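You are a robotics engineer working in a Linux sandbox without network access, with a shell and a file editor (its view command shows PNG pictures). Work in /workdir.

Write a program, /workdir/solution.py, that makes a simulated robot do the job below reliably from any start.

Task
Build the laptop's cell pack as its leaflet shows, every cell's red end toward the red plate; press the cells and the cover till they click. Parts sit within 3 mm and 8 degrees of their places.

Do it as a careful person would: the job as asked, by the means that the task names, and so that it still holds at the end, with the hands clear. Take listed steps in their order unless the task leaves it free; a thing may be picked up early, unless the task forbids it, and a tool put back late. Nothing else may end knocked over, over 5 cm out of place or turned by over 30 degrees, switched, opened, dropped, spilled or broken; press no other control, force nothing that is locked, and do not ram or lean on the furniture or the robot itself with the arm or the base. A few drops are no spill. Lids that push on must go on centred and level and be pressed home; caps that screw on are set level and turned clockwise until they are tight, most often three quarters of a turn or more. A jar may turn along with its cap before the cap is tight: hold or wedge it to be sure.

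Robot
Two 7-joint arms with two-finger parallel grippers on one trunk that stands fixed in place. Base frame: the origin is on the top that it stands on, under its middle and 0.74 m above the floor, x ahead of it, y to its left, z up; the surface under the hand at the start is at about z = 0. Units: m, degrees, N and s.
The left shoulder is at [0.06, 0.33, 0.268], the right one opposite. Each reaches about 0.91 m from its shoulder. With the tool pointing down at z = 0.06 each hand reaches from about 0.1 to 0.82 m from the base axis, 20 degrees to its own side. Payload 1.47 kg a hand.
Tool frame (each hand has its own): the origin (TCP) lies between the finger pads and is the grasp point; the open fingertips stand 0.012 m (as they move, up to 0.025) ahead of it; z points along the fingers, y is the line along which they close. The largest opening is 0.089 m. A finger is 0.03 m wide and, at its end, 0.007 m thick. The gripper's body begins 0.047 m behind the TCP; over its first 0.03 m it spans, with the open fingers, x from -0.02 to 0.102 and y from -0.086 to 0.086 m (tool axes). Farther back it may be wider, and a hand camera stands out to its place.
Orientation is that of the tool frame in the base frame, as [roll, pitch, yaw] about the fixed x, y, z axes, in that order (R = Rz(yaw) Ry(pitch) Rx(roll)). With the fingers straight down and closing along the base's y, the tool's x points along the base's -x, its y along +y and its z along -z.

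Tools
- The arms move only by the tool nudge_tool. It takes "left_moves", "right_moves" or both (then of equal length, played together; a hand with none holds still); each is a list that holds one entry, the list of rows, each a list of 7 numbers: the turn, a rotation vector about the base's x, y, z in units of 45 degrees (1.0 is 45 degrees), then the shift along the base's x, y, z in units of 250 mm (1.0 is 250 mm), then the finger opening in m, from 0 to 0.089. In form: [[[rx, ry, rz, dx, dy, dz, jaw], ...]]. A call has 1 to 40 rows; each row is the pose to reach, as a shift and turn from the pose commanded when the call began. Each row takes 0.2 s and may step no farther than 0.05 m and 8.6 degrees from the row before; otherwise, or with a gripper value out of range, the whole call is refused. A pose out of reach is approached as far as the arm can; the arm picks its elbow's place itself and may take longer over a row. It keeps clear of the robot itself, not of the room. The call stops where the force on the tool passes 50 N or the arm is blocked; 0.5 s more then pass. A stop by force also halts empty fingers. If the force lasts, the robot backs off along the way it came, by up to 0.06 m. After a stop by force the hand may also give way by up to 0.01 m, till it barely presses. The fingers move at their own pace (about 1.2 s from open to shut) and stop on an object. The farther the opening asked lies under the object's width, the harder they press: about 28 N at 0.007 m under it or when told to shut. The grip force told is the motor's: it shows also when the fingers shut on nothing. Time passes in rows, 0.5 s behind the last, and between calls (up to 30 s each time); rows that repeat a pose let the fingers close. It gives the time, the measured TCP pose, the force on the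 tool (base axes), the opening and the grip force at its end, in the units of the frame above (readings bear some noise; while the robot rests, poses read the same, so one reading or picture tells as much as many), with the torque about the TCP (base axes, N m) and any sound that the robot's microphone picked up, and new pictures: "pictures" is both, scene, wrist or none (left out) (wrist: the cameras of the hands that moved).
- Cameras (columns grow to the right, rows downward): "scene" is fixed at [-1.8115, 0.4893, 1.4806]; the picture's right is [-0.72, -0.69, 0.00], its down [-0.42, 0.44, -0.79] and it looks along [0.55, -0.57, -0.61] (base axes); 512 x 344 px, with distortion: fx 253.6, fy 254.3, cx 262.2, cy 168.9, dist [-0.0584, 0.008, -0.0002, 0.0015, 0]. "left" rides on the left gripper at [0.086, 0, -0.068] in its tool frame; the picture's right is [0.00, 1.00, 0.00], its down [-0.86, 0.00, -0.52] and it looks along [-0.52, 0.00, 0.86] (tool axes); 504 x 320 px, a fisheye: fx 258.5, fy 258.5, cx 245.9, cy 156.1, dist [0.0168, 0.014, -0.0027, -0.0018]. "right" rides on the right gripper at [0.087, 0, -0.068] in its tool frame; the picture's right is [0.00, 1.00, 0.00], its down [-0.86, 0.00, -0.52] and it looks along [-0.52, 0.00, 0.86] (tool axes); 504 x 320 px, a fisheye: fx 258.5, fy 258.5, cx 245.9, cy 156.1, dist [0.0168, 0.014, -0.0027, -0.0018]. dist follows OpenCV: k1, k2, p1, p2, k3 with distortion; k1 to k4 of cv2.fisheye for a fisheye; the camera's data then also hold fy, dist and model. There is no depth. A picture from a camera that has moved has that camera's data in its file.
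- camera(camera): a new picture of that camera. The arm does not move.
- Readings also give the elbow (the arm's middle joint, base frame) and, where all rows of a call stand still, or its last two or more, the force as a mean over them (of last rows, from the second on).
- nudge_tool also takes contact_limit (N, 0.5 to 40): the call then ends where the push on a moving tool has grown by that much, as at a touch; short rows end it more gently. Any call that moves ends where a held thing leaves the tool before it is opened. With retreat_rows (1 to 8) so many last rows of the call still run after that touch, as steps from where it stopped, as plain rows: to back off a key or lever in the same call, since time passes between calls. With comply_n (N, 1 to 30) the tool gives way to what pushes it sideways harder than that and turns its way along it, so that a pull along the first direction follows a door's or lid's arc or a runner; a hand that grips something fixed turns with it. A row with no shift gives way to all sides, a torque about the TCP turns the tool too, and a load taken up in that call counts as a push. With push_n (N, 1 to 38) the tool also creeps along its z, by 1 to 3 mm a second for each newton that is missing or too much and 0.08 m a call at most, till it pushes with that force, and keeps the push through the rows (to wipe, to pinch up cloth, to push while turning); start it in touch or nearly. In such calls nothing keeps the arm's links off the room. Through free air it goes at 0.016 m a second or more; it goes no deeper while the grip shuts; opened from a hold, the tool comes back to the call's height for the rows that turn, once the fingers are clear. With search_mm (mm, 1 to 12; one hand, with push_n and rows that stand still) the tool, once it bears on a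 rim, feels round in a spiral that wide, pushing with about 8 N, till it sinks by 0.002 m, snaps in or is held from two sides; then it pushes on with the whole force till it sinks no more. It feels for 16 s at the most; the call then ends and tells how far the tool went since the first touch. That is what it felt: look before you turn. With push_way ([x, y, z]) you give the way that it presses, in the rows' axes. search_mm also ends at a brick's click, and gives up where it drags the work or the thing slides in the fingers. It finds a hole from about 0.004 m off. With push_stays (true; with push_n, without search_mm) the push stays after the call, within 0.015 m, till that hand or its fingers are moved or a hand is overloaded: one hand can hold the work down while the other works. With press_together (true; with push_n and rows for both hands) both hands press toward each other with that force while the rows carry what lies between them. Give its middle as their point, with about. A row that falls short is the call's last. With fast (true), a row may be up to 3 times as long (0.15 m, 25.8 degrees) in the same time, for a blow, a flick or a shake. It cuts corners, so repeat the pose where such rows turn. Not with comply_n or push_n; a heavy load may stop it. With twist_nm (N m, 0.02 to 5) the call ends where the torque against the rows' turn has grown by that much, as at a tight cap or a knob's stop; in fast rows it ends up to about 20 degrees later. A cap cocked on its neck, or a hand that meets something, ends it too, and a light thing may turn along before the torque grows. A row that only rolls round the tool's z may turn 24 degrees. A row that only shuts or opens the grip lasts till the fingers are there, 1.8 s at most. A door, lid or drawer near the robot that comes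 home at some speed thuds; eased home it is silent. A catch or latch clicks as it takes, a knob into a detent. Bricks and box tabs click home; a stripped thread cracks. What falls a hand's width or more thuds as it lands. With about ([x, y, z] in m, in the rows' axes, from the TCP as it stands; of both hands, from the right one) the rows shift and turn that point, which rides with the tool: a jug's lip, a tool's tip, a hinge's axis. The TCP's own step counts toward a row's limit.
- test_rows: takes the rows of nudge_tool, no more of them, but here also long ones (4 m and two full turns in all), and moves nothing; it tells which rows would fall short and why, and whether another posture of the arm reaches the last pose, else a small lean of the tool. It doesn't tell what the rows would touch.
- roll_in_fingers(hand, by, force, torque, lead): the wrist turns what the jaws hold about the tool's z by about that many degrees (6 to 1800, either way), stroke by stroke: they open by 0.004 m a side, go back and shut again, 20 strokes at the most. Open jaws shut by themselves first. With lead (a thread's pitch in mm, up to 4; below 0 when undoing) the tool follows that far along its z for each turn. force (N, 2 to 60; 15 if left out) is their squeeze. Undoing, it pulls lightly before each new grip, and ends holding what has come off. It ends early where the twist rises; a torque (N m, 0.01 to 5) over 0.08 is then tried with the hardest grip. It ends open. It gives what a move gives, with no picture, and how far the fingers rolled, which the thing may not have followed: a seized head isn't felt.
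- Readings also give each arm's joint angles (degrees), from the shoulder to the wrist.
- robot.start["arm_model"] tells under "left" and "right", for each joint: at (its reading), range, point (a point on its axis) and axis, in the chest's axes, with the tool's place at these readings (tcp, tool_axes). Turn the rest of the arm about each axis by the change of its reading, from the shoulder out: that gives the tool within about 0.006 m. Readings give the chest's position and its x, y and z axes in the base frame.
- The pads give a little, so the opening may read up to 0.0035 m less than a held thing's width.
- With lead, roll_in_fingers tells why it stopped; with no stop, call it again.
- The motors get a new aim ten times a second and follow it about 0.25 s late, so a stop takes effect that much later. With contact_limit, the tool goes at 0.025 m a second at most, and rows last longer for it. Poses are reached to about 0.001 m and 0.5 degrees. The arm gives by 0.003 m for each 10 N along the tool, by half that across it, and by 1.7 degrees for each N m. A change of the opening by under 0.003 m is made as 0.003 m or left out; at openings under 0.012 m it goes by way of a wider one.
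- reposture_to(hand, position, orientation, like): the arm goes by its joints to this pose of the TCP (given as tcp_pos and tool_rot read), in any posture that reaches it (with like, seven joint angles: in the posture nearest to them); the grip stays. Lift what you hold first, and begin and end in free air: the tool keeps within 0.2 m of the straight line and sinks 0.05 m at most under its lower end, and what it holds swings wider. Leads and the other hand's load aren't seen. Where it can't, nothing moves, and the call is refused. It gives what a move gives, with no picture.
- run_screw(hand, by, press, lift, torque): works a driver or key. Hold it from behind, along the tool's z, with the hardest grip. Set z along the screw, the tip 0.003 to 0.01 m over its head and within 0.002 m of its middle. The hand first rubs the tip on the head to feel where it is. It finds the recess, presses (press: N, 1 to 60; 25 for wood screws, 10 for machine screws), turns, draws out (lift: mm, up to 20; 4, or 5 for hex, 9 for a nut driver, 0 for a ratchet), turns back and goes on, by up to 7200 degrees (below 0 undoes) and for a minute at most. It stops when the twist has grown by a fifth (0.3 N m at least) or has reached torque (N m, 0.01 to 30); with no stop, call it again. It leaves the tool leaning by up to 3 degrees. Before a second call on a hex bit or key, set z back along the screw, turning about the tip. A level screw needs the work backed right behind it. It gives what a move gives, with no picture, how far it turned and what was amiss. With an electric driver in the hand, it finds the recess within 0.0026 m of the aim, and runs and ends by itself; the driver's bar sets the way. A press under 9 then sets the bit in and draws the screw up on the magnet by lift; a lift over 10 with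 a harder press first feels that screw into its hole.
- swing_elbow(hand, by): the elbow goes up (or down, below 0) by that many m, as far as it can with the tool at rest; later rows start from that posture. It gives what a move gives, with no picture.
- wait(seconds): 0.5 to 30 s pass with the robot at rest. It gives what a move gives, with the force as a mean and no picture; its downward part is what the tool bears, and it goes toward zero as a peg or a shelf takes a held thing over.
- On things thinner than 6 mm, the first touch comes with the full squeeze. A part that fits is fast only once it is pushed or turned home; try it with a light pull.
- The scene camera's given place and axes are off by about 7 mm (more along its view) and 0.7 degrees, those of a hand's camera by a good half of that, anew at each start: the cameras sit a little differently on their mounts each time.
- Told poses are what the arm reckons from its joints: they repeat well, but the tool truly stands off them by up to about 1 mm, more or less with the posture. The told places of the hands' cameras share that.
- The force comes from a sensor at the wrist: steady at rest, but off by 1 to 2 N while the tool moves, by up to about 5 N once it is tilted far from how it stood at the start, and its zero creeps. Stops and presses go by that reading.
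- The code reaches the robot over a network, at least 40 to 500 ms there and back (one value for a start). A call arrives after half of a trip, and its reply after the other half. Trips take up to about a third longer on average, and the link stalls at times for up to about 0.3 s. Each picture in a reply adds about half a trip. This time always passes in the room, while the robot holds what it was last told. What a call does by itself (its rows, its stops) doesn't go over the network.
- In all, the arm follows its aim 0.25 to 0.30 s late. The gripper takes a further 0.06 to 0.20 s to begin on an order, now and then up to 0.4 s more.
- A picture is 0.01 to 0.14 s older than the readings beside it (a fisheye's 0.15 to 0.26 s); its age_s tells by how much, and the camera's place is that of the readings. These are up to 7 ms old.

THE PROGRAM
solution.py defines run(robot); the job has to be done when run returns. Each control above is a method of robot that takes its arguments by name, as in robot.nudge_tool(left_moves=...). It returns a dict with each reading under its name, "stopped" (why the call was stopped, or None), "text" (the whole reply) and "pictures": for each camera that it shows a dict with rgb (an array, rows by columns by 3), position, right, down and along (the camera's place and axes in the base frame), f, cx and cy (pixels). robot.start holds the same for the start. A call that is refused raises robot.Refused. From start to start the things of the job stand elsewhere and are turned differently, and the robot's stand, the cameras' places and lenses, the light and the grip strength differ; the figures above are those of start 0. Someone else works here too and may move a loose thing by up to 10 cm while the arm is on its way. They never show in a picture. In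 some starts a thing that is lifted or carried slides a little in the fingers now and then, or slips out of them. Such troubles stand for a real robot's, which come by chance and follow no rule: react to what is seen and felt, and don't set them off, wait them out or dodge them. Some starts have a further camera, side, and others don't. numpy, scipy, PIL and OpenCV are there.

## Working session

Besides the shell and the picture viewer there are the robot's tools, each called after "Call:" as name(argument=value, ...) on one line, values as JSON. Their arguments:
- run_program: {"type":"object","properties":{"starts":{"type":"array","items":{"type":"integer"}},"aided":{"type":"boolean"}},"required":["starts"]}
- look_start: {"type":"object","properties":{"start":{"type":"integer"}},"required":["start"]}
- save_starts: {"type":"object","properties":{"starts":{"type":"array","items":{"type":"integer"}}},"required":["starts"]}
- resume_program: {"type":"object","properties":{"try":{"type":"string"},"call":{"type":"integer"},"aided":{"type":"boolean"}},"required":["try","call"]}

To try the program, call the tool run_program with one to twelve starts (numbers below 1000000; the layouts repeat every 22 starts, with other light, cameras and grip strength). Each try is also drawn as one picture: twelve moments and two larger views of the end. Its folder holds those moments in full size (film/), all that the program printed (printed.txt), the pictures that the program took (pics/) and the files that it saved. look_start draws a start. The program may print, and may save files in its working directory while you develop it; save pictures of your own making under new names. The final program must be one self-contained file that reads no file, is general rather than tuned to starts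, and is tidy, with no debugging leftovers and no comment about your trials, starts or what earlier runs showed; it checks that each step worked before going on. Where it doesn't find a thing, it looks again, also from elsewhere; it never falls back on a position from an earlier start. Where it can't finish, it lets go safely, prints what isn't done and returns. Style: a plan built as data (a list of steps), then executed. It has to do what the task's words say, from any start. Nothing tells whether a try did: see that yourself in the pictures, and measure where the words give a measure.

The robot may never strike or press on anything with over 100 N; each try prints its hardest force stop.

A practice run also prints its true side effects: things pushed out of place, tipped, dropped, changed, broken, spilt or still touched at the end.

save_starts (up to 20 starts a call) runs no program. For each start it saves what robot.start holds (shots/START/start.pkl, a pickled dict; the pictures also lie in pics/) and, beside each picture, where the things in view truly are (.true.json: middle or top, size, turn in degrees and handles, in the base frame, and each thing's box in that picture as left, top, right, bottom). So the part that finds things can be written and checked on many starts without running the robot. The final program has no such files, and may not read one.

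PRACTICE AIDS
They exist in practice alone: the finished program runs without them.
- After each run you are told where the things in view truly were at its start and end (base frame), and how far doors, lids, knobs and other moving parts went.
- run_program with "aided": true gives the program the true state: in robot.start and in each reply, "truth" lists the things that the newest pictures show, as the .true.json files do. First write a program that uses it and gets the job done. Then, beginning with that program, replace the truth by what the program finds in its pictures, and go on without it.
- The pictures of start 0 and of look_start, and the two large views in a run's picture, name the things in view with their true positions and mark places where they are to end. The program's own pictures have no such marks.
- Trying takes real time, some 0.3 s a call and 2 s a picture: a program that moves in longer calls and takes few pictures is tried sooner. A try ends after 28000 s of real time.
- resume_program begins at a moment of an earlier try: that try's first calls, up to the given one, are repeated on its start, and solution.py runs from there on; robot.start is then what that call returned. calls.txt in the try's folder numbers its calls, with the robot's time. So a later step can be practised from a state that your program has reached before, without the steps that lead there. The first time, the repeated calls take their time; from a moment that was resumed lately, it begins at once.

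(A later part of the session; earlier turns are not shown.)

```bash
cd /workdir && ls && wc -l src/*.py && cat dev/exp12.py && cat tools/build.sh && cat tools/rep.sh tools/lg.sh
```

```text
dev
pics
runs
shots
solution.py
src
start0
tmp
tools
   115 src/a_geometry.py
   131 src/b_arms.py
   253 src/d_vision.py
   151 src/e_shapes.py
   101 src/f_finding.py
   361 src/g_motion.py
   409 src/h_bench.py
   607 src/i_job.py
  2128 total

# drops each thin part once on purpose
_insert = Job.insert; DROPPED = set(); RNG = [None]
def insert(self, arm, put, seating):
    if TAG[0] in DROPPED or arm.held.kind not in THIN: return _insert(self, arm, put, seating)
    DROPPED.add(TAG[0]); rng = RNG[0]; mode = rng.integers(4)
    if mode in (1, 3):
        arm.other.park(put.balls())
        f = rng.uniform(.1, .7) if mode == 1 else rng.uniform(.7, .95)
        arm.travel(arm.joints + f * (put.way[-1] - arm.joints))
    elif mode == 2: arm.go_above(put)
    arm.move(raised(arm.aim, -rng.uniform(0, .035) * (mode in (0, 2))) @ pose(*rng.uniform(-.004, .004, 2), 0, 0, *rng.uniform(-9, 9, 2)))
    note('!! DROP', TAG[0], mode, ps(arm.tool)); arm.grip(.013); arm.grip(0.0); self.check_grip(arm)
Job.insert = insert
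_run = run
def main(robot):
    RNG[0] = np.random.default_rng(SEED + int(abs(robot.start['left_tcp_pos'][0]) * 1e5)); del PLAN[5:]
    _run(robot)
SEED = 1
run = guarded(main)
#!/bin/bash
# build.sh [dev]: joins src/*.py into lib.py (for tools) and solution.py
cd /workdir
cat src/*.py > dev/lib.py
if [ "$1" = dev ]; then cat dev/lib.py dev/hook.py $2 > solution.py; elif [ "$1" = final ]; then cp dev/lib.py solution.py; fi
#!/bin/bash
# rep.sh batch: troubles and doubtful checks of each run
for d in $(ls -d /workdir/runs/${1}_*); do
  echo "$(basename $d): $(tail -1 $d/printed.txt | cut -c1-80) | $(grep -o '#[0-9]* t[0-9]*' $d/log.txt | tail -1) $(tail -1 $d/log.txt | cut -c1-40) refused $(grep -c REFUSED $d/log.txt) offers $(grep -c '   book' $d/log.txt)"
  awk '/== STEP/{s=$3" "$4} /!! |CHANGED|wiggled| lay_down/{print "    " NR, s, substr($0,2,130)} /   book.*ERR/{ t=$0; sub(/.*ERR\[/,"",t); split(t,e,/[ |]/); if (e[1]^2>6.25 || e[3]^2>9) print "    " NR, s, substr($0,3,100)} /calibrated.*False/{print "    " NR, substr($0,3,50)}' $d/log.txt | sed 's/TROUBLE in //' | head -${2:-12}
done
#!/bin/bash
# lg.sh run 'step regex' [n] [all]: the log from the first such step on
f=$(ls -d /workdir/runs/*$1 | tail -1)/log.txt
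if [ -n "$4" ]; then awk "/== STEP $2/{p=1} p" $f; else awk "/== STEP $2/{p=1} p" $f | grep -v '^  #'; fi | cut -c1-190 | head -${3:-40}
```

```bash
cd /workdir && cat src/a_geometry.py src/b_arms.py src/d_vision.py
```

```text
"""Builds the laptop's cell pack: contact plates, guard board, six cells, cover.

Poses are 4 x 4 matrices in the base frame; lengths are in m, angles in degrees, joint angles in radians.
"""
from contextlib import suppress
from copy import copy
from dataclasses import dataclass, field, replace
from functools import cached_property
from itertools import product

import cv2
import numpy as np
from scipy.sparse.csgraph import dijkstra
from scipy.spatial import ConvexHull
from scipy.spatial.transform import Rotation

MM = 1e-3


class Trouble(Exception):
    """A step did not go as it should; it may be tried again."""


# ---------------------------------------------------------------- geometry

def pose(x=0.0, y=0.0, z=0.0, yaw=0.0, pitch=0.0, roll=0.0):
    matrix = np.eye(4)
    matrix[:3, :3] = turn_z(np.radians(yaw)) @ turn_y(np.radians(pitch)) @ turn_x(np.radians(roll))
    matrix[:3, 3] = x, y, z
    return matrix


def turn_about(axis, angle):
    """Rotation matrices about the x, y or z axis (0, 1, 2) for any array of angles in radians."""
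    i, j = (axis + 1) % 3, (axis + 2) % 3
    matrix = np.zeros(np.shape(angle) + (3, 3))
    matrix[..., axis, axis] = 1.0
    matrix[..., i, i] = matrix[..., j, j] = np.cos(angle)
    matrix[..., j, i] = np.sin(angle)
    matrix[..., i, j] = -matrix[..., j, i]
    return matrix


def turn_x(angle):
    return turn_about(0, angle)


def turn_y(angle):
    return turn_about(1, angle)


def turn_z(angle):
    return turn_about(2, angle)


def small_move(step):
    """The pose for three shifts in mm and a rotation vector in degrees."""
    matrix = np.eye(4)
    matrix[:3, :3] = cv2.Rodrigues(np.radians(np.asarray(step[3:], float)))[0]
    matrix[:3, 3] = np.asarray(step[:3]) * MM
    return matrix


def inverse(matrix):
    return np.linalg.inv(matrix)


def carried(matrix, points):
    return points @ matrix[:3, :3].T + matrix[:3, 3]


def raised(matrix, height):
    return pose(z=height) @ matrix


def heading(matrix):
    return np.degrees(np.arctan2(matrix[1, 0], matrix[0, 0]))


def difference(start, end):
    """The shift and the rotation vector (radians), in base axes, that lead from one pose to another."""
    return end[:3, 3] - start[:3, 3], Rotation.from_matrix(end[:3, :3] @ start[:3, :3].T).as_rotvec()


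def tilt(matrix):
    """The angle between a pose's z and the upright."""
    return np.degrees(np.arccos(np.clip(matrix[2, 2], -1, 1)))


def distance(first, second):
    return np.linalg.norm(first[:3, 3] - second[:3, 3])


def in_line(first, second, within=0.012):
    """Whether two poses are turned alike, and one is about above the other."""
    shift, turn = difference(first, second)
    return np.linalg.norm(shift[:2]) < within and np.linalg.norm(turn) < 0.15


def unit(vectors):
    return vectors / np.maximum(np.linalg.norm(vectors, axis=-1, keepdims=True), 1e-12)


def box(xs, ys, zs):
    """The corners of a box whose bounds are given in mm."""
    return np.array(list(product(xs, ys, zs)), float) * MM


def lattice(xs, ys):
    """Points on the table's plane, in rows and columns."""
    return np.stack(np.meshgrid(xs, ys, 0.0, indexing='ij'), -1)[:, :, 0]


DOWN, HALF_TURN, ON_SIDE = pose(pitch=180), pose(yaw=180), pose(roll=90)


# ---------------------------------------------------------------- the arms' model

SIDES = {'left': 1.0, 'right': -1.0}
UPPER_ARM = np.array([0.0525, 0.0, 0.293])
FOREARM = np.array([-0.0775, 0.0, 0.3425])
HAND = np.array([-0.076, 0.0, 0.2468])
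FLANGE = np.diag([-1.0, -1.0, 1.0])
LIMITS = np.radians([[-175, 175], [-116, 118], [-175, 175], [-3, 181], [-175, 175], [-95, 178], [-175, 175]])
FULL_GAP = 0.089

# Balls that cover the right arm, mirrored for the left: link (0 to 4, 5 is the tool), middle, radius.
ARM_BALLS = np.array([
    (0, 0, 0.075, 0, 0.06), (0, 0, 0.075, 0.06, 0.055), (0, 0, 0.035, 0.12, 0.058), (0, 0, 0, 0.17, 0.05),
    (1, 0, 0, 0.22, 0.05), (1, 0.02, -0.005, 0.27, 0.055), (1, 0.0525, 0, 0.3, 0.056),
    (2, 0, -0.075, -0.005, 0.06), (2, -0.045, -0.07, 0.045, 0.058), (2, -0.07, -0.035, 0.1, 0.055),
    (2, -0.0775, 0, 0.15, 0.046), (2, -0.0775, 0, 0.2, 0.044),
    (3, 0, -0.02, -0.095, 0.048), (3, 0, -0.05, -0.05, 0.04), (3, 0, -0.055, 0, 0.044),
    (4, 0, 0, 0, 0.052), (4, -0.04, 0, 0, 0.05), (4, -0.076, 0, -0.015, 0.046), (4, -0.076, 0, 0.045, 0.044),
    (5, 0, 0, -0.145, 0.042), (5, 0, 0.015, -0.11, 0.038), (5, 0, -0.015, -0.11, 0.038),
    (5, 0, 0.018, -0.075, 0.035), (5, 0, -0.018, -0.075, 0.035),
    (5, 0.088, 0, -0.082, 0.028), (5, 0.058, 0, -0.115, 0.026), (5, -0.04, 0, -0.1, 0.024)])
SHOULDER_BALLS, FIRST_FOREARM_BALL, FIRST_WRIST_BALL = 4, 7, 12


def shoulder(side):
    return np.array([0.06, 0.33 * SIDES[side], 0.268])


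def joint_signs(side):
    return np.where(np.arange(7) % 2, 1.0, -SIDES[side])


def fingertip(gap):
    """How far the fingertips stand ahead of the TCP."""
    return np.interp(gap, [0.02, 0.04, 0.06, 0.075, FULL_GAP], [0.0245, 0.0236, 0.0205, 0.0175, 0.0135])


def links(side, joints):
    """Origins and axes of the five outer links and of the tool, for any array of postures."""
    q = np.moveaxis(joints * joint_signs(side), -1, 0)
    axes = [turn_z(q[0]) @ turn_y(q[1])]
    for k in range(2, 7):
        axes.append(axes[-1] @ (turn_y(q[k]) if k % 2 else turn_z(q[k])))
    axes[5] = axes[5] @ FLANGE
    elbow = shoulder(side) + axes[1] @ UPPER_ARM
    wrist = elbow + axes[2] @ FOREARM
    root = np.broadcast_to(shoulder(side), elbow.shape)
    return np.stack([root, root, elbow, wrist, wrist, wrist + axes[4] @ HAND], -2), np.stack(axes, -3)


def tool_pose(side, joints):
    origins, axes = links(side, joints)
    matrix = np.eye(4)
    matrix[:3, :3], matrix[:3, 3] = axes[5], origins[5]
    return matrix


def jacobian(side, joints):
    """The tool's motion for each joint's; its turns are weighted as at a lever of 0.25 m."""
    origins, axes = links(side, joints)
    upright = np.broadcast_to([0.0, 0.0, 1.0], origins[..., 0, :].shape)
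    turns = np.stack([upright] + [axes[..., k, :, 1 + k % 2] for k in range(6)], -2) * joint_signs(side)[:, None]
    levers = origins[..., 5:, :] - origins[..., [0, 0, 1, 2, 3, 4, 5], :]
    return np.swapaxes(np.concatenate([np.cross(turns, levers), 0.25 * turns], -1), -1, -2)


def postures(side, tool):
    """All postures that put the tool at this pose, in small steps of the last joint."""
    q7 = np.radians(np.arange(-174.0, 174.1, 2.0))
    wrist_axes = tool[:3, :3] @ FLANGE @ turn_z(-q7)
    reach = tool[:3, 3] - wrist_axes @ HAND - shoulder(side)
    upper, fore = np.linalg.norm(UPPER_ARM), np.linalg.norm(FOREARM)
    found = []
    with np.errstate(invalid='ignore', divide='ignore'):
        bend = np.arccos(((reach ** 2).sum(1) - upper ** 2 - fore ** 2) / (2 * upper * fore))
        q4 = np.arctan2(UPPER_ARM[0], UPPER_ARM[2]) - np.arctan2(FOREARM[0], FOREARM[2]) + bend
        in_forearm = turn_y(-q4) @ UPPER_ARM + FOREARM
        in_wrist = np.einsum('nij,ni->nj', wrist_axes, reach)
        spread = np.arccos(in_forearm[:, 2] / np.hypot(in_wrist[:, 0], in_wrist[:, 2]))
        for wrist_way, lean in product((1, -1), (1, -1)):
            q6 = (np.arctan2(-in_wrist[:, 0], in_wrist[:, 2]) + wrist_way * spread + np.pi) % (2 * np.pi) - np.pi
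            between = np.einsum('nij,nj->ni', turn_y(q6), in_wrist) / in_forearm[:, :1]
            q5 = np.arctan2(-between[:, 1], between[:, 0])
            axes = wrist_axes @ turn_y(-q6) @ turn_z(-q5) @ turn_y(-q4)
            q1 = np.arctan2(lean * axes[:, 1, 2], lean * axes[:, 0, 2])
            q3 = np.arctan2(lean * axes[:, 2, 1], -lean * axes[:, 2, 0])
            found.append(np.stack([q1, lean * np.arccos(axes[:, 2, 2]), q3, q4, q5, q6, q7], 1))
        joints = np.vstack(found) * joint_signs(side)
        return joints[limit_margin(joints) > 0]


def limit_margin(joints):
    return np.degrees(np.minimum(joints - LIMITS[:, 0], LIMITS[:, 1] - joints).min(-1))


def follow(side, joints, shift):
    """The postures that these pass through when the tool is shifted in a straight line with the least motion."""
    count = int(np.ceil(np.linalg.norm(shift) / 0.015)) or 1
    step = np.r_[shift, 0, 0, 0] / count
    way = [joints]
    for _ in range(count):
        halfway = way[-1] + 0.5 * np.linalg.pinv(jacobian(side, way[-1])) @ step
        way.append(way[-1] + np.linalg.pinv(jacobian(side, halfway)) @ step)
    return np.stack(way, -2)


def arm_balls(side, joints, gap=FULL_GAP, load=()):
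    """Middles and radii of the balls that cover an arm, its fingers and its load (balls in the tool's frame)."""
    tip, knuckle = fingertip(gap), 0.033 + 0.39 * gap
    extra = [ball for way in (1, -1) for ball in ((0, way * knuckle, tip - 0.072, 0.028),
                                                  (0, way * (gap / 2 + 0.008), tip - 0.042, 0.018),
                                                  (0, way * gap / 2, tip - 0.016, 0.016))]
    table = np.vstack([ARM_BALLS, np.insert(np.array(extra + list(load)), 0, 5, axis=1)])
    link = table[:, 0].astype(int)
    table[link < 5, 2] *= -SIDES[side]
    origins, axes = links(side, joints)
    return origins[..., link, :] + np.einsum('...bij,bj->...bi', axes[..., link, :, :], table[:, 1:4]), table[:, 4]


def ball_gaps(first, first_radii, second, second_radii):
    """For each of the first balls, the gap to the nearest of the second."""
    apart = np.linalg.norm(first[..., :, None, :] - second[..., None, :, :], axis=-1)
    return (apart - second_radii).min(-1) - first_radii


def post_gaps(middles, radii, post):
    x, y, top, radius = post
    beside, above = np.hypot(middles[..., 0] - x, middles[..., 1] - y) - radius, middles[..., 2] - top
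    return np.where(above > 0, np.hypot(np.maximum(beside, 0), above), beside) - radii

# ---------------------------------------------------------------- pictures

TABLE_COLOUR = np.array([48.0, 90.0, 90.0], np.float32)
CAMERA_MOUNT = pose(0.0865, 0, -0.0685, pitch=-31.13) @ pose(yaw=90)

# For each paint: the mixes of red, green and blue in which it stands out, and the least step that counts as an edge.
PAINTS = {'green': ([(0, 1, -1)], 10), 'red': ([(1, -1.2, 0)], 18), 'pink': ([(1, -1, 0)], 18),
          'white': ([(0.1, 0.5, 0.4)], 22), 'case': ([(0.75, -0.5, -0.5)], 7),
          'black': ([(-0.33, -0.33, -0.33), (1.5, -1, -1)], 14)}


def ramp(values, low, high):
    return np.clip((values - low) / (high - low), 0, 1)


def sample(image, pixels):
    pixels = pixels.astype(np.float32)
    return cv2.remap(image, pixels[..., 0], pixels[..., 1], cv2.INTER_LINEAR, borderMode=cv2.BORDER_REPLICATE)


class View:
    """A picture of a hand's camera, its colours balanced by the table's."""

    def __init__(self, picture, tool, mount, covers=(), load=()):
        self.tool, self.mount = tool, mount
        self.covers, self.load = list(covers), list(load)
        self.focal = np.array([picture['f'], picture['fy']])
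        self.centre = np.array([picture['cx'], picture['cy']])
        self.lens = np.r_[1.0, picture['dist']]
        rgb = picture['rgb'].astype(np.float32)
        red, green, blue = cv2.split(cv2.GaussianBlur(rgb, (0, 0), 1.5))
        table = (green > 1.3 * red) & (blue > 1.25 * red) & (blue > 0.8 * green) & (green > 25)
        self.rgb = rgb * (TABLE_COLOUR / np.median(rgb[table], 0) if table.sum() > 500 else 1.0)
        self.size = np.array(rgb.shape[1::-1])

    @property
    def camera(self):
        return self.tool @ self.mount

    def pixels(self, points, camera=None):
        seen = carried(inverse(self.camera if camera is None else camera), points)
        off_axis = np.maximum(np.hypot(seen[..., 0], seen[..., 1]), 1e-9)
        angle = np.minimum(np.arctan2(off_axis, seen[..., 2]), 1.45)
        scale = angle * np.polyval(self.lens[::-1], angle ** 2) / off_axis
        return self.centre + self.focal * seen[..., :2] * scale[..., None]

    def shows(self, points, border=6):
        """Which points lie in the picture with nothing of the robot in front of them."""
        pixels = self.pixels(points)
        shown = ((pixels > border) & (pixels < self.size - border)).all(-1)
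        shown &= np.linalg.norm(pixels - self.centre, axis=-1) < 0.55 * self.size[0]
        for shape, place in self.covers + self.load:
            shown[shown] = ~shape.hides(place, self.camera[:3, 3], points[shown])
        return shown

    def share(self, colour, points):
        """How much of a colour the picture has at these points; not a number where too few are seen."""
        shown = self.shows(points)
        if shown.mean() < 0.4:
            return np.nan
        return sample(self.classes[colour], self.pixels(points[shown])[None]).mean()

    def lightness(self, points):
        return sample(self.rgb, self.pixels(points)[None])[..., 1:].mean()

    @cached_property
    def classes(self):
        """How much each pixel looks like each of the job's colours, from 0 to 1."""
        red, green, blue = cv2.split(np.log(cv2.GaussianBlur(self.rgb, (0, 0), 0.7) + 3))
        warm, cold, light = red - green, blue - green, green - np.log(TABLE_COLOUR[1])
        grey = ramp(abs(warm), 0.32, 0.18) * ramp(abs(cold + 0.04), 0.3, 0.2)
        return {'table': ramp(warm, -0.25, -0.42) * ramp(cold, -0.28, -0.16),
                'green': ramp(warm, -0.15, -0.4) * ramp(cold, -0.16, -0.3),
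                'red': ramp(warm - cold, 0.35, 0.6) * ramp(warm, 0.15, 0.4),
                'pink': ramp(warm, 0.15, 0.28) * ramp(warm - cold, 0.6, 0.45) * ramp(cold, -0.08, 0.0),
                'white': grey * ramp(light, 0.15, 0.45),
                'dark': ramp(warm, -0.42, -0.25) * ramp(light, 0.0, -0.35),
                'black': ramp(warm, -0.45, -0.28) * ramp(warm, 0.3, 0.15) * ramp(light, 0.15, -0.1),
                'pale': ramp(warm, -0.4, -0.25) * ramp(warm, 0.25, 0.12) * ramp(light, -0.15, 0.2)}


# ---------------------------------------------------------------- shapes, and fitting them to pictures

class Solid:
    """A convex body. With a paint, its outline is looked for; without one, it only hides what lies behind it."""

    def __init__(self, corners, paint=None, spacing=2.5 * MM):
        hull = ConvexHull(corners)
        self.corners, self.paint, self.spacing, self.faces = corners, paint, spacing, hull.equations
        self.planes = np.unique(hull.equations.round(9), axis=0)
        points, directions, faces = [], [], []
        for face, k in product(range(len(hull.simplices)) if paint else (), range(3)):
            other = hull.neighbors[face, k]
            if face < other and not np.allclose(self.faces[face], self.faces[other], atol=1e-7):
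                start, end = corners[np.delete(hull.simplices[face], k)]
                length = np.linalg.norm(end - start)
                count = int(np.ceil(length / spacing)) if length > 0.3 * MM else 0
                for share in (np.arange(count) + 0.5) / max(count, 1):
                    points.append(start + share * (end - start))
                    directions.append((end - start) / length)
                    faces.append((face, other))
        self.points, self.directions, self.sides = np.array(points), np.array(directions), np.array(faces)

    def outline(self, eye):
        """Points on the outline as seen from the eye, the outline's direction there and the way out of it."""
        facing = (self.faces[:, :3] @ eye + self.faces[:, 3] > 0)[self.sides]
        on = facing[:, 0] != facing[:, 1]
        outward = unit(np.cross(self.directions[on], self.points[on] - eye))
        outward *= np.sign(((self.points[on] - self.corners.mean(0)) * outward).sum(1, keepdims=True))
        return self.points[on], self.directions[on], outward

    def gaps(self, points):
        return (points @ self.planes[:, :3].T + self.planes[:, 3]).max(-1)

    def moved(self, place):
        return Solid(carried(place, self.corners), self.paint, self.spacing)

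    def hides(self, eye, points, grown=0.0):
        at_eye = self.planes[:, :3] @ eye + self.planes[:, 3] - grown
        at_points = points @ self.planes[:, :3].T + self.planes[:, 3] - grown
        with np.errstate(divide='ignore', invalid='ignore'):
            crossing = at_eye / (at_eye - at_points)
        enters = np.where((at_eye > 0) & (at_points <= 0), crossing, 0.0).max(-1)
        leaves = np.where((at_eye <= 0) & (at_points > 0), crossing, 1.0).min(-1)
        return (enters < leaves) & ~((at_eye > 0) & (at_points > 0)).any(-1)


class Shape:
    """Solids that move as one. The shell's case is open at the top, and does not hide what lies in it."""

    def __init__(self, *solids, margin=1.2 * MM):
        self.solids, self.margin = solids, margin

    def hides(self, place, eye, points):
        eye, points = carried(inverse(place), eye), carried(inverse(place), points)
        return np.any([solid.hides(eye, points, self.margin) for solid in self.solids], 0)

    def outline(self, eye):
        found = []
        for solid in (solid for solid in self.solids if solid.paint):
            points, directions, outward = solid.outline(eye)
            toward, beside = unit(eye - points), points + 0.6 * MM * outward
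            clear = np.ones(len(points), bool)
            for other in self.solids:
                if other is not solid and (other.paint != 'case' or solid.paint == 'case'):
                    clear &= ~other.hides(eye, points + 0.3 * MM * toward, -0.05 * MM)
                    if other.paint is None:
                        clear &= ~other.hides(eye, beside + 0.3 * MM * toward, 0.1 * MM)
                    elif other.paint == solid.paint:
                        clear &= ~other.hides(eye, 2 * beside - eye, 0.1 * MM)
            found.append((points[clear], directions[clear], outward[clear], np.full(clear.sum(), solid.paint)))
        return [np.concatenate(column) for column in zip(*found)]


@dataclass
class Edges:
    """Outline points of a shape, and the edges that a picture has across them."""
    view: View
    points: np.ndarray
    normals: np.ndarray
    found: np.ndarray
    clear: np.ndarray

    def misses(self, place, camera=None):
        return ((self.view.pixels(carried(place, self.points), camera) - self.found) * self.normals).sum(1)


def find_edges(view, shape, place, reach, covers=()):
    """Looks for edges of the right paint within so many pixels of the shape's outline."""
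    eye = view.camera[:3, 3]
    points, directions, outward, paints = shape.outline(carried(inverse(place), eye))
    shown = view.shows(carried(place, points))
    for cover, cover_place in covers:
        shown &= ~cover.hides(cover_place, eye, carried(place, points))
    points, directions, outward, paints = points[shown], directions[shown], outward[shown], paints[shown]
    pixels = view.pixels(carried(place, points))
    if not len(points):
        return Edges(view, points, pixels, pixels, shown[shown])
    along = unit(view.pixels(carried(place, points + MM * directions)) - pixels)
    normals = along[:, ::-1] * [1, -1]
    normals *= np.sign(((view.pixels(carried(place, points + MM * outward)) - pixels) * normals).sum(1))[:, None]
    offsets = np.arange(-reach - 1.5, reach + 1.6, 0.5)
    across = pixels[:, None] + offsets[:, None] * normals[:, None]
    steps = np.zeros((len(points), len(offsets) - 4))
    for paint in set(paints):
        mine, (mixes, least) = paints == paint, PAINTS[paint]
        colours = sum(sample(view.rgb, across[mine] + k * along[mine, None]) for k in (-1.2, 0, 1.2)) / 3
        profile = colours @ np.transpose(mixes)
        steps[mine] = (profile[:, :-4] + profile[:, 1:-3] - profile[:, 3:-1] - profile[:, 4:]).max(-1) / least
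    offsets = offsets[2:-2]
    peaks = (steps[:, 1:-1] >= steps[:, :-2]) & (steps[:, 1:-1] > steps[:, 2:])
    best = (peaks * np.maximum(steps[:, 1:-1], 0) / (1 + (offsets[1:-1] / reach) ** 2)).argmax(1) + 1
    rows = np.arange(len(points))
    before, peak, after = (steps[rows, best + k] for k in (-1, 0, 1))
    offset = offsets[best] + 0.25 * np.clip((after - before) / np.maximum(2 * peak - before - after, 1e-6), -1, 1)
    return Edges(view, points, normals, pixels + offset[:, None] * normals, peaks[rows, best - 1] & (peak > 1))


def solve(misses, start, slack, scale):
    """Robust least squares. The unknowns are expected within their slack of zero; scale is an ordinary miss."""
    values, free = np.array(start, float), np.flatnonzero(slack)
    firmness = 1 / np.asarray(slack, float)[free] ** 2
    missed = misses(values)
    slopes = np.stack([(misses(values + 0.01 * np.eye(len(values))[k]) - missed) / 0.01 for k in free], 1)
    step = np.zeros(len(free))
    for _ in range(6):
        weights = 1 / (1 + ((missed + slopes @ step) / scale) ** 2) ** 2 / max(1.0, scale) ** 2
        normal = slopes.T @ (slopes * weights[:, None]) + np.diag(firmness)
        step = -np.linalg.solve(normal, slopes.T @ (weights * missed) + firmness * values[free])
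    values[free] += step
    return values


@dataclass
class Fit:
    place: np.ndarray
    match: float


def fit(views, shape, guess, slack, reaches=(8, 4, 2, 2), covers=()):
    """Moves a shape from the guess till its outline lies on the pictures' edges. The slack is in mm and degrees."""
    values, slack = np.zeros(7), np.r_[slack, 0.3]
    for reach in reaches:
        edges = [find_edges(view, shape, guess @ small_move(values[:6]), reach, covers) for view in views]

        def misses(trial):
            place = guess @ small_move(trial[:6])
            return np.concatenate([each.misses(place)[each.clear] for each in edges]) + trial[6]

        values = solve(misses, values, slack, 0.5 * reach)
    count = sum(len(each.points) for each in edges)
    return Fit(guess @ small_move(values[:6]), (abs(misses(values)) < 1.0).sum() / max(count, 25))


def adjust_mount(views, shape, places, anchor):
    """The camera's true mount, from pictures of one thing whose place in each is known roughly; and the worst match."""
    mount, values = views[0].mount, np.zeros(13)
    slack = [4, 4, 4, 0.8, 0.8, 0.8, 20, 20, 0, 0, 0, 10, 0.3]
    for scale in (8, 2, 1, 1, 1):
        edges = [find_edges(view, shape, place, 2) for view, place in zip(views, places)]

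        def misses(trial):
            moved, place = mount @ small_move(trial[:6]), anchor @ small_move(trial[6:12])
            return [each.misses(place, each.view.tool @ moved)[each.clear] + trial[12] for each in edges]

        values = solve(lambda trial: np.concatenate(misses(trial)), values, slack, scale)
        if scale == 1:
            to_seen = mount @ inverse(mount @ small_move(values[:6]))
            places = [view.tool @ to_seen @ inverse(view.tool) @ anchor @ small_move(values[6:12]) for view in views]
    matches = [(abs(missed) < 1).sum() / max(len(each.points), 25) for missed, each in zip(misses(values), edges)]
    return mount @ small_move(values[:6]), anchor @ small_move(values[6:12]), min(matches)
```

```bash
cd /workdir && cat src/e_shapes.py src/f_finding.py
```

```text
def disc(x, radius):
    """A ring of corners about the x axis; in mm."""
    angles = np.arange(24) * np.pi / 12
    return np.stack([np.full(24, x), radius * np.cos(angles), radius * np.sin(angles)], 1) * MM


def slab(half_length, half_width, zs, corner):
    """The corners of a flat box with cut-off upright edges; in mm."""
    return np.vstack([box((-half_length, half_length), (corner - half_width, half_width - corner), zs),
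                      box((corner - half_length, half_length - corner), (-half_width, half_width), zs)])


def hand_shape(gap):
    """What the fingers and the gripper's body hide, in the tool's frame."""
    tip, half = fingertip(gap) / MM, gap / MM / 2
    solids = [Solid(box((-36, 36), (-50, 50), (-60, -49)))]
    for way in (1, -1):
        solids += [Solid(box((-15, 15), (way * half, way * (half + 7)), (tip - 14, tip))),
                   Solid(box((-15, 15), (way * half, way * (half + 12)), (tip - 45, tip - 13))),
                   Solid(np.vstack([box((-15, 15), (way * (half + 1), way * (half + 15)), (tip - 46, tip - 38)),
                                    box((-15, 15), (way * (half + 1), way * (half + 48)), (tip - 76, tip - 68))]))]
    return Shape(*solids)


# ---------------------------------------------------------------- the things on the table

@dataclass(eq=False)
class Kind:
    """A kind of thing, its length along x. The pattern lists (colour, is it there, xs, ys) as seen from above at
    the level; size and pattern are in mm. A fit that matches as well as trusted is not questioned. A thing that
    has fallen over counts as a kind of its own, whose proper kind is the upright one."""
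    name: str
    size: tuple
    shape: Shape
    height: float = 0.0
    pattern: tuple = ()
    level: float = 0.0
    yaws: range = range(0)
    trusted: float = 0.62
    proper: 'Kind' = None

    @property
    def paint(self):
        return self.shape.solids[0].paint

    @cached_property
    def blocks(self):
        """The lower and the upper corners of boxes that cover it."""
        corners = [solid.corners for solid in self.shape.solids if solid.paint != 'case']
        return np.array([each.min(0) for each in corners]), np.array([each.max(0) for each in corners])

    @cached_property
    def hull(self):
        return Solid(np.vstack([solid.corners for solid in self.shape.solids]))

    def balls(self, place):
        radius = np.hypot(*sorted(self.size)[:2]) / 2 * MM if self is not COVER else 0.016
        reach = np.maximum(np.array(self.size[:2]) / 2 * MM - 0.7 * radius, 0)
        spots = [np.linspace(-each, each, 1 + int(np.ceil(each / radius))) for each in reach]
        return tuple((*middle, radius) for middle in carried(place, np.array(list(product(*spots, [0.0])))))


@dataclass(eq=False)
class Part:
    """A thing on the table, or in a rack or the shell: its pose is then kept in that base's frame."""
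    kind: Kind
    local: np.ndarray
    base: 'Part' = None
    failures: list = field(default_factory=list)

    @property
    def place(self):
        return self.base.place @ self.local if self.base else self.local

    @place.setter
    def place(self, place):
        self.local = inverse(self.base.place) @ place if self.base else place

    def gaps(self, points):
        return self.kind.hull.gaps(carried(inverse(self.place), points))


def rim(colour, length, width, beyond):
    """Pattern rows that ask for another colour beyond each side of a rectangle."""
    along, across = np.linspace(-0.4, 0.4, 4) * length, (-width / 4, width / 4)
    return tuple(row for way in (1, -1) for row in ((colour, False, along, (way * (width / 2 + beyond),)),
                                                    (colour, False, (way * (length / 2 + beyond),), across)))


def shell_solids():
    solids = [Solid(slab(108.3, 28.95, (0, 4.7), 1), 'case', 4 * MM),
              Solid(box((-106.7, 106.7), (-26.8, 26.8), (4.6, 11.5)), 'case', 4 * MM)]
    solids += [Solid(box((-101.5, 101.5), (y - 1.2, y + 1.2), (2, 11))) for y in (20.2, -2, -24.2)]
    solids += [Solid(box((-106, 106), (y - 0.6, y + 0.6), (2, 11.4))) for y in (-26, 26)]
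    solids += [Solid(box((x - 0.7, x + 0.7), (-26.7, 26.7), (2, 11.4))) for x in (-106, 106)]
    return solids


def mark_solids():
    """The red squares with a white plus on the shell's floor."""
    solids = []
    for x, y in product((-51, 18, 87), (-11.9, 10.3)):
        middle = np.array([x, y, 2.2]) * MM
        solids += [Solid(middle + box((-5.4, 5.4), (-5.7, 5.7), (-0.03, -0.02)), 'red'),
                   Solid(middle + box((-4, 4), (-0.96, 0.96), (-0.01, 0)), 'white', 1.5 * MM),
                   Solid(middle + box((-0.96, 0.96), (-4, 4), (-0.01, 0)), 'white', 1.5 * MM)]
    return solids


SHELL = Kind('shell', (218, 58, 12), Shape(*shell_solids()), level=8, yaws=range(0, 180, 4),
             pattern=(('dark', True, range(-100, 101, 25), (-24, 24)), ('table', False, (-102, 102), (-20, 0, 20)),
                      ('white', False, (-48, -16, 0, 16, 48), (-13, 13)), *rim('dark', 218, 58, 9)))
COVER = Kind('cover', (218, 58, 20), Shape(Solid(box((-109, 109), (-29, 29), (-10, 9.9))),
                                           Solid(box((-52.6, 52.6), (-19.2, 19.2), (10, 10.05)), 'white', 1.5 * MM)),
             10 * MM, level=18, yaws=range(0, 180, 4), trusted=0.9,
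             pattern=(('dark', True, (-100, -80, -62), (-22, 0, 22)), ('dark', True, (62, 80, 100), (-22, 0, 22)),
                      ('white', True, (-48, -25, 0, 25, 48), (-14, 14)), *rim('white', 218, 58, 8)))
CELL = Kind('cell', (65, 18.4, 18.4),
            Shape(Solid(np.vstack([disc(-32.5, 8.8), disc(-32.1, 9.2), disc(21.9, 9.2)]), 'green'),
                  Solid(np.vstack([disc(21.9, 9.2), disc(32.1, 9.2), disc(32.5, 8.8)]), 'red')),
            9.2 * MM, level=10, yaws=range(0, 360, 10), trusted=0.8,
            pattern=(('green', True, (-26, -16, -6), (-4, 4)), ('green', True, (4, 14), (-4, 4)),
                     ('red', True, (27,), (-3, 3)), ('green', False, (-20, 0, 15), (-16, 16)),
                     ('green', False, (-44, 30), (0,)), ('white', False, (-20, 0, 20), (-16, 16))))
PLATES = {paint: Kind(f'{paint} plate', (47, 2.8, 17.6),
                      Shape(Solid(box((-23.45, 23.45), (-1.35, 1.35), (-8.8, 8.8)), paint, 1.5 * MM)), 8.8 * MM)
          for paint in ('red', 'black', 'white')}
BOARD = Kind('guard board', (96, 2, 18), Shape(Solid(box((-48, 48), (-0.9, 0.9), (-9, 9)), 'green', 2 * MM)), 9 * MM)
THIN = (*PLATES.values(), BOARD)
LYING = {kind: replace(kind, size=(kind.size[0], kind.size[2], kind.size[1]), height=kind.size[1] * MM / 2, proper=kind,
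                       shape=Shape(kind.shape.solids[0].moved(inverse(ON_SIDE)))) for kind in THIN}
INVERTED_BOARD = replace(BOARD, proper=BOARD)
SLOTS = (-60, -20, 20, 60)
PLATE_RACK = Kind('plate rack', (150, 60, 4),
                  Shape(Solid(slab(75, 30, (0, 4), 3.5), 'pink', 4 * MM),
                        *(Solid(box((x - 4, x + 4), (-14, 14), (4, 11))) for x in SLOTS)),
                  level=4, yaws=range(0, 180, 5),
                  pattern=(('pink', True, (-70, -40, 0, 40, 70), (-25, 25)), ('table', False, (-70, 0, 70), (-25, 25)),
                           *rim('pink', 150, 60, 6)))
BOARD_RACK = Kind('board rack', (120, 44, 4),
                  Shape(Solid(slab(60, 22.2, (0, 4), 3.5), 'pink', 4 * MM), Solid(box((-41, 41), (-4, 4), (4, 11)))),
                  level=4, yaws=range(0, 180, 5),
                  pattern=(('pink', True, (-55, -28, 0, 28, 55), (-17, 17)), ('table', False, (-55, 0, 55), (-17, 17)),
                           *rim('pink', 120, 44, 6)))
STAND = Kind('stand', (420, 193, 265),
             Shape(Solid(np.vstack([box((-212, 212), (0, 195), (-50, 0)), box((-212, 212), (135, 140), (265,))]))),
             yaws=range(-130, -49, 2),
             pattern=(('white', True, range(-200, 201, 40), (8,)), ('table', True, range(-200, 201, 40), (-6,)),
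                      ('table', True, (-225, 225), (0,)), ('white', True, (-198, 198), (10,))))


# ---------------------------------------------------------------- finding things

PITCH = 3 * MM
TABLE_GRID = lattice(np.arange(-0.06, 0.9, PITCH), np.arange(-0.9, 1.1, PITCH))


def overhead(views, level, steepest=1.3):
    """A grid of points at a level above the table, and maps of the colours seen there (a half where unseen)."""
    eyes = np.array([view.camera[:3, 3] for view in views])
    low, high = (eyes[:, :2] - steepest * eyes[:, 2:]).min(0), (eyes[:, :2] + steepest * eyes[:, 2:]).max(0)
    rows, columns = (slice(*np.searchsorted(line, [low[k], high[k]]))
                     for k, line in enumerate((TABLE_GRID[:, 0, 0], TABLE_GRID[0, :, 1])))
    points = TABLE_GRID[rows, columns] + [0, 0, level]
    total, maps = np.full(points.shape[:2], 1e-6, np.float32), {}
    for view, eye in zip(views, eyes):
        slant = np.linalg.norm(points[..., :2] - eye[:2], axis=-1) / eye[2]
        weight = np.float32((slant < steepest) * view.shows(points, 2) / (1 + slant ** 2) ** 3)
        pixels = view.pixels(points)
        total += weight
        for colour, image in view.classes.items():
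            maps[colour] = maps.get(colour, 0.5e-6) + weight * sample(image, pixels)
    return points, {colour: cv2.GaussianBlur(each / total, (0, 0), 0.7) for colour, each in maps.items()}, total > 1e-5


def spot(views, kind, least=0.3, steepest=1.3):
    """The places where the colours match a kind's pattern, with their scores; the best first."""
    points, maps, seen = overhead(views, kind.level * MM, steepest)
    pad = int(max(kind.size) * MM / 2 / PITCH) + 10
    maps = {colour: cv2.copyMakeBorder(each, *[pad] * 4, cv2.BORDER_CONSTANT, value=0.5) for colour, each in maps.items()}
    best, yaws = np.zeros(seen.shape, np.float32), np.zeros(seen.shape)
    for yaw in kind.yaws:
        score = np.ones_like(best)
        for colour, wanted, xs, ys in kind.pattern:
            shifts = np.rint(carried(pose(yaw=yaw), box(xs, ys, [0]))[:, :2] / PITCH).astype(int) + pad
            share = sum(maps[colour][i:i + seen.shape[0], j:j + seen.shape[1]] for i, j in shifts) / len(shifts)
            score *= share if wanted else 1 - 0.8 * share
        yaws[score > best] = yaw
        best = np.maximum(best, score)
    best *= seen
    found = []
    while best.max(initial=0) > least and len(found) < 12:
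        peak = np.unravel_index(best.argmax(), best.shape)
        place = pose(*points[peak][:2], kind.height, yaws[peak])
        found.append((float(best[peak]), place))
        best[(abs(carried(inverse(place), points)[..., :2]) < np.array(kind.size[:2]) * MM * [0.6, 0.8]).all(-1)] = 0
    return found



def colour_gains(view, kind, grid):
    """What it counts if a thin part covers these points of the table: for it where they have its colour, else against
    it, and next to nothing where they are hidden or lie in a patch too wide for it."""
    seen = view.shows(grid)
    gains = sample(view.classes['pale' if kind.paint == 'white' else kind.paint], view.pixels(grid)) - 0.3
    wide = cv2.morphologyEx(np.uint8(seen & (gains > 0)), cv2.MORPH_OPEN, np.ones((20, 20), np.uint8))
    gains[~seen | (cv2.dilate(wide, np.ones((5, 5), np.uint8)) > 0)] = -0.03
    gains[[0, -1]] = gains[:, [0, -1]] = -0.03
    return cv2.GaussianBlur(np.float32(gains), (0, 0), 0.6)


def strewn(views, kind, middle, reach, ground, random):
    """Poses near a point in which a thin part, standing or not, covers much of its colour in all pictures, with
    their scores; the best first. The ground tells how high it may lie at any points."""
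    pitch, size = 1.5 * MM, np.array(kind.size) * MM
    grid = lattice(*(np.arange(each - reach - 0.05, each + reach + 0.05, pitch) for each in middle[:2]))
    eyes, gains = [view.camera[:3, 3] for view in views], [colour_gains(view, kind, grid) for view in views]
    seeds = np.vstack([grid[gain > 0.2] + (eye - grid[gain > 0.2]) * 9 * MM / eye[2] for eye, gain in zip(eyes, gains)])
    seeds = seeds[(abs(seeds - middle)[:, :2] < reach).all(1)]
    if not len(seeds):
        return []
    along = np.linspace(-0.45, 0.45, 9) * kind.size[0]
    border = np.vstack([box(along, [0], (-7, 7)), box(along[[0, -1]], [0], (-2.5, 2.5))])

    def posed(states):
        places = np.tile(np.eye(4), (len(states), 1, 1))
        places[:, :3, :3] = turn_z(states[:, 3]) @ turn_y(states[:, 4]) @ turn_x(states[:, 5])
        places[:, :2, 3] = states[:, :2]
        places[:, 2, 3] = abs(places[:, 2, :3]) @ size / 2 + np.clip(states[:, 2], 0, ground(places[:, :3, 3]))
        return places

    def scores(states):
        places, total = posed(states), 0
        axes, middles = places[:, :3, :3], places[:, :3, 3]
        points = middles[:, None] + border @ axes.transpose(0, 2, 1)
        for eye, gain in zip(eyes, gains):
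            behind = eye + (points - eye) * eye[2] / (eye[2] - points[..., 2:])
            area = abs(np.einsum('ni,nij->nj', unit(eye - middles), axes)) @ (size[1] / size)
            total += np.sqrt(area) * sample(gain, (behind - grid[0, 0])[..., 1::-1] / pitch).mean(1)
        return total / len(views)

    states = random.uniform([-0.005, -0.005, -0.01, -1.6, -0.1, -1.6], [0.005, 0.005, 0.022, 1.6, 0.1, 1.6], (20000, 6))
    states[:, :2] += random.choice(seeds[:, :2], len(states))
    states = states[np.argsort(-scores(states))]
    groups = np.c_[states[:, :2] // 0.02, abs(states[:, 5]) > 0.8]
    states = states[np.sort(np.unique(groups, axis=0, return_index=True)[1])[:24]]
    for scale in np.geomspace(1, 0.15, 10):
        steps = random.normal(0, scale, (len(states), 150, 6)) * [0.004, 0.004, 0.004, 0.12, 0.08, 0.3]
        trials = states[:, None] + steps * (random.random(steps.shape) < 0.6) * (np.arange(150) > 0)[:, None]
        states = trials[np.arange(len(states)), scores(trials.reshape(-1, 6)).reshape(-1, 150).argmax(1)]
    return sorted(zip(scores(states), posed(states)), key=lambda each: -each[0])
```

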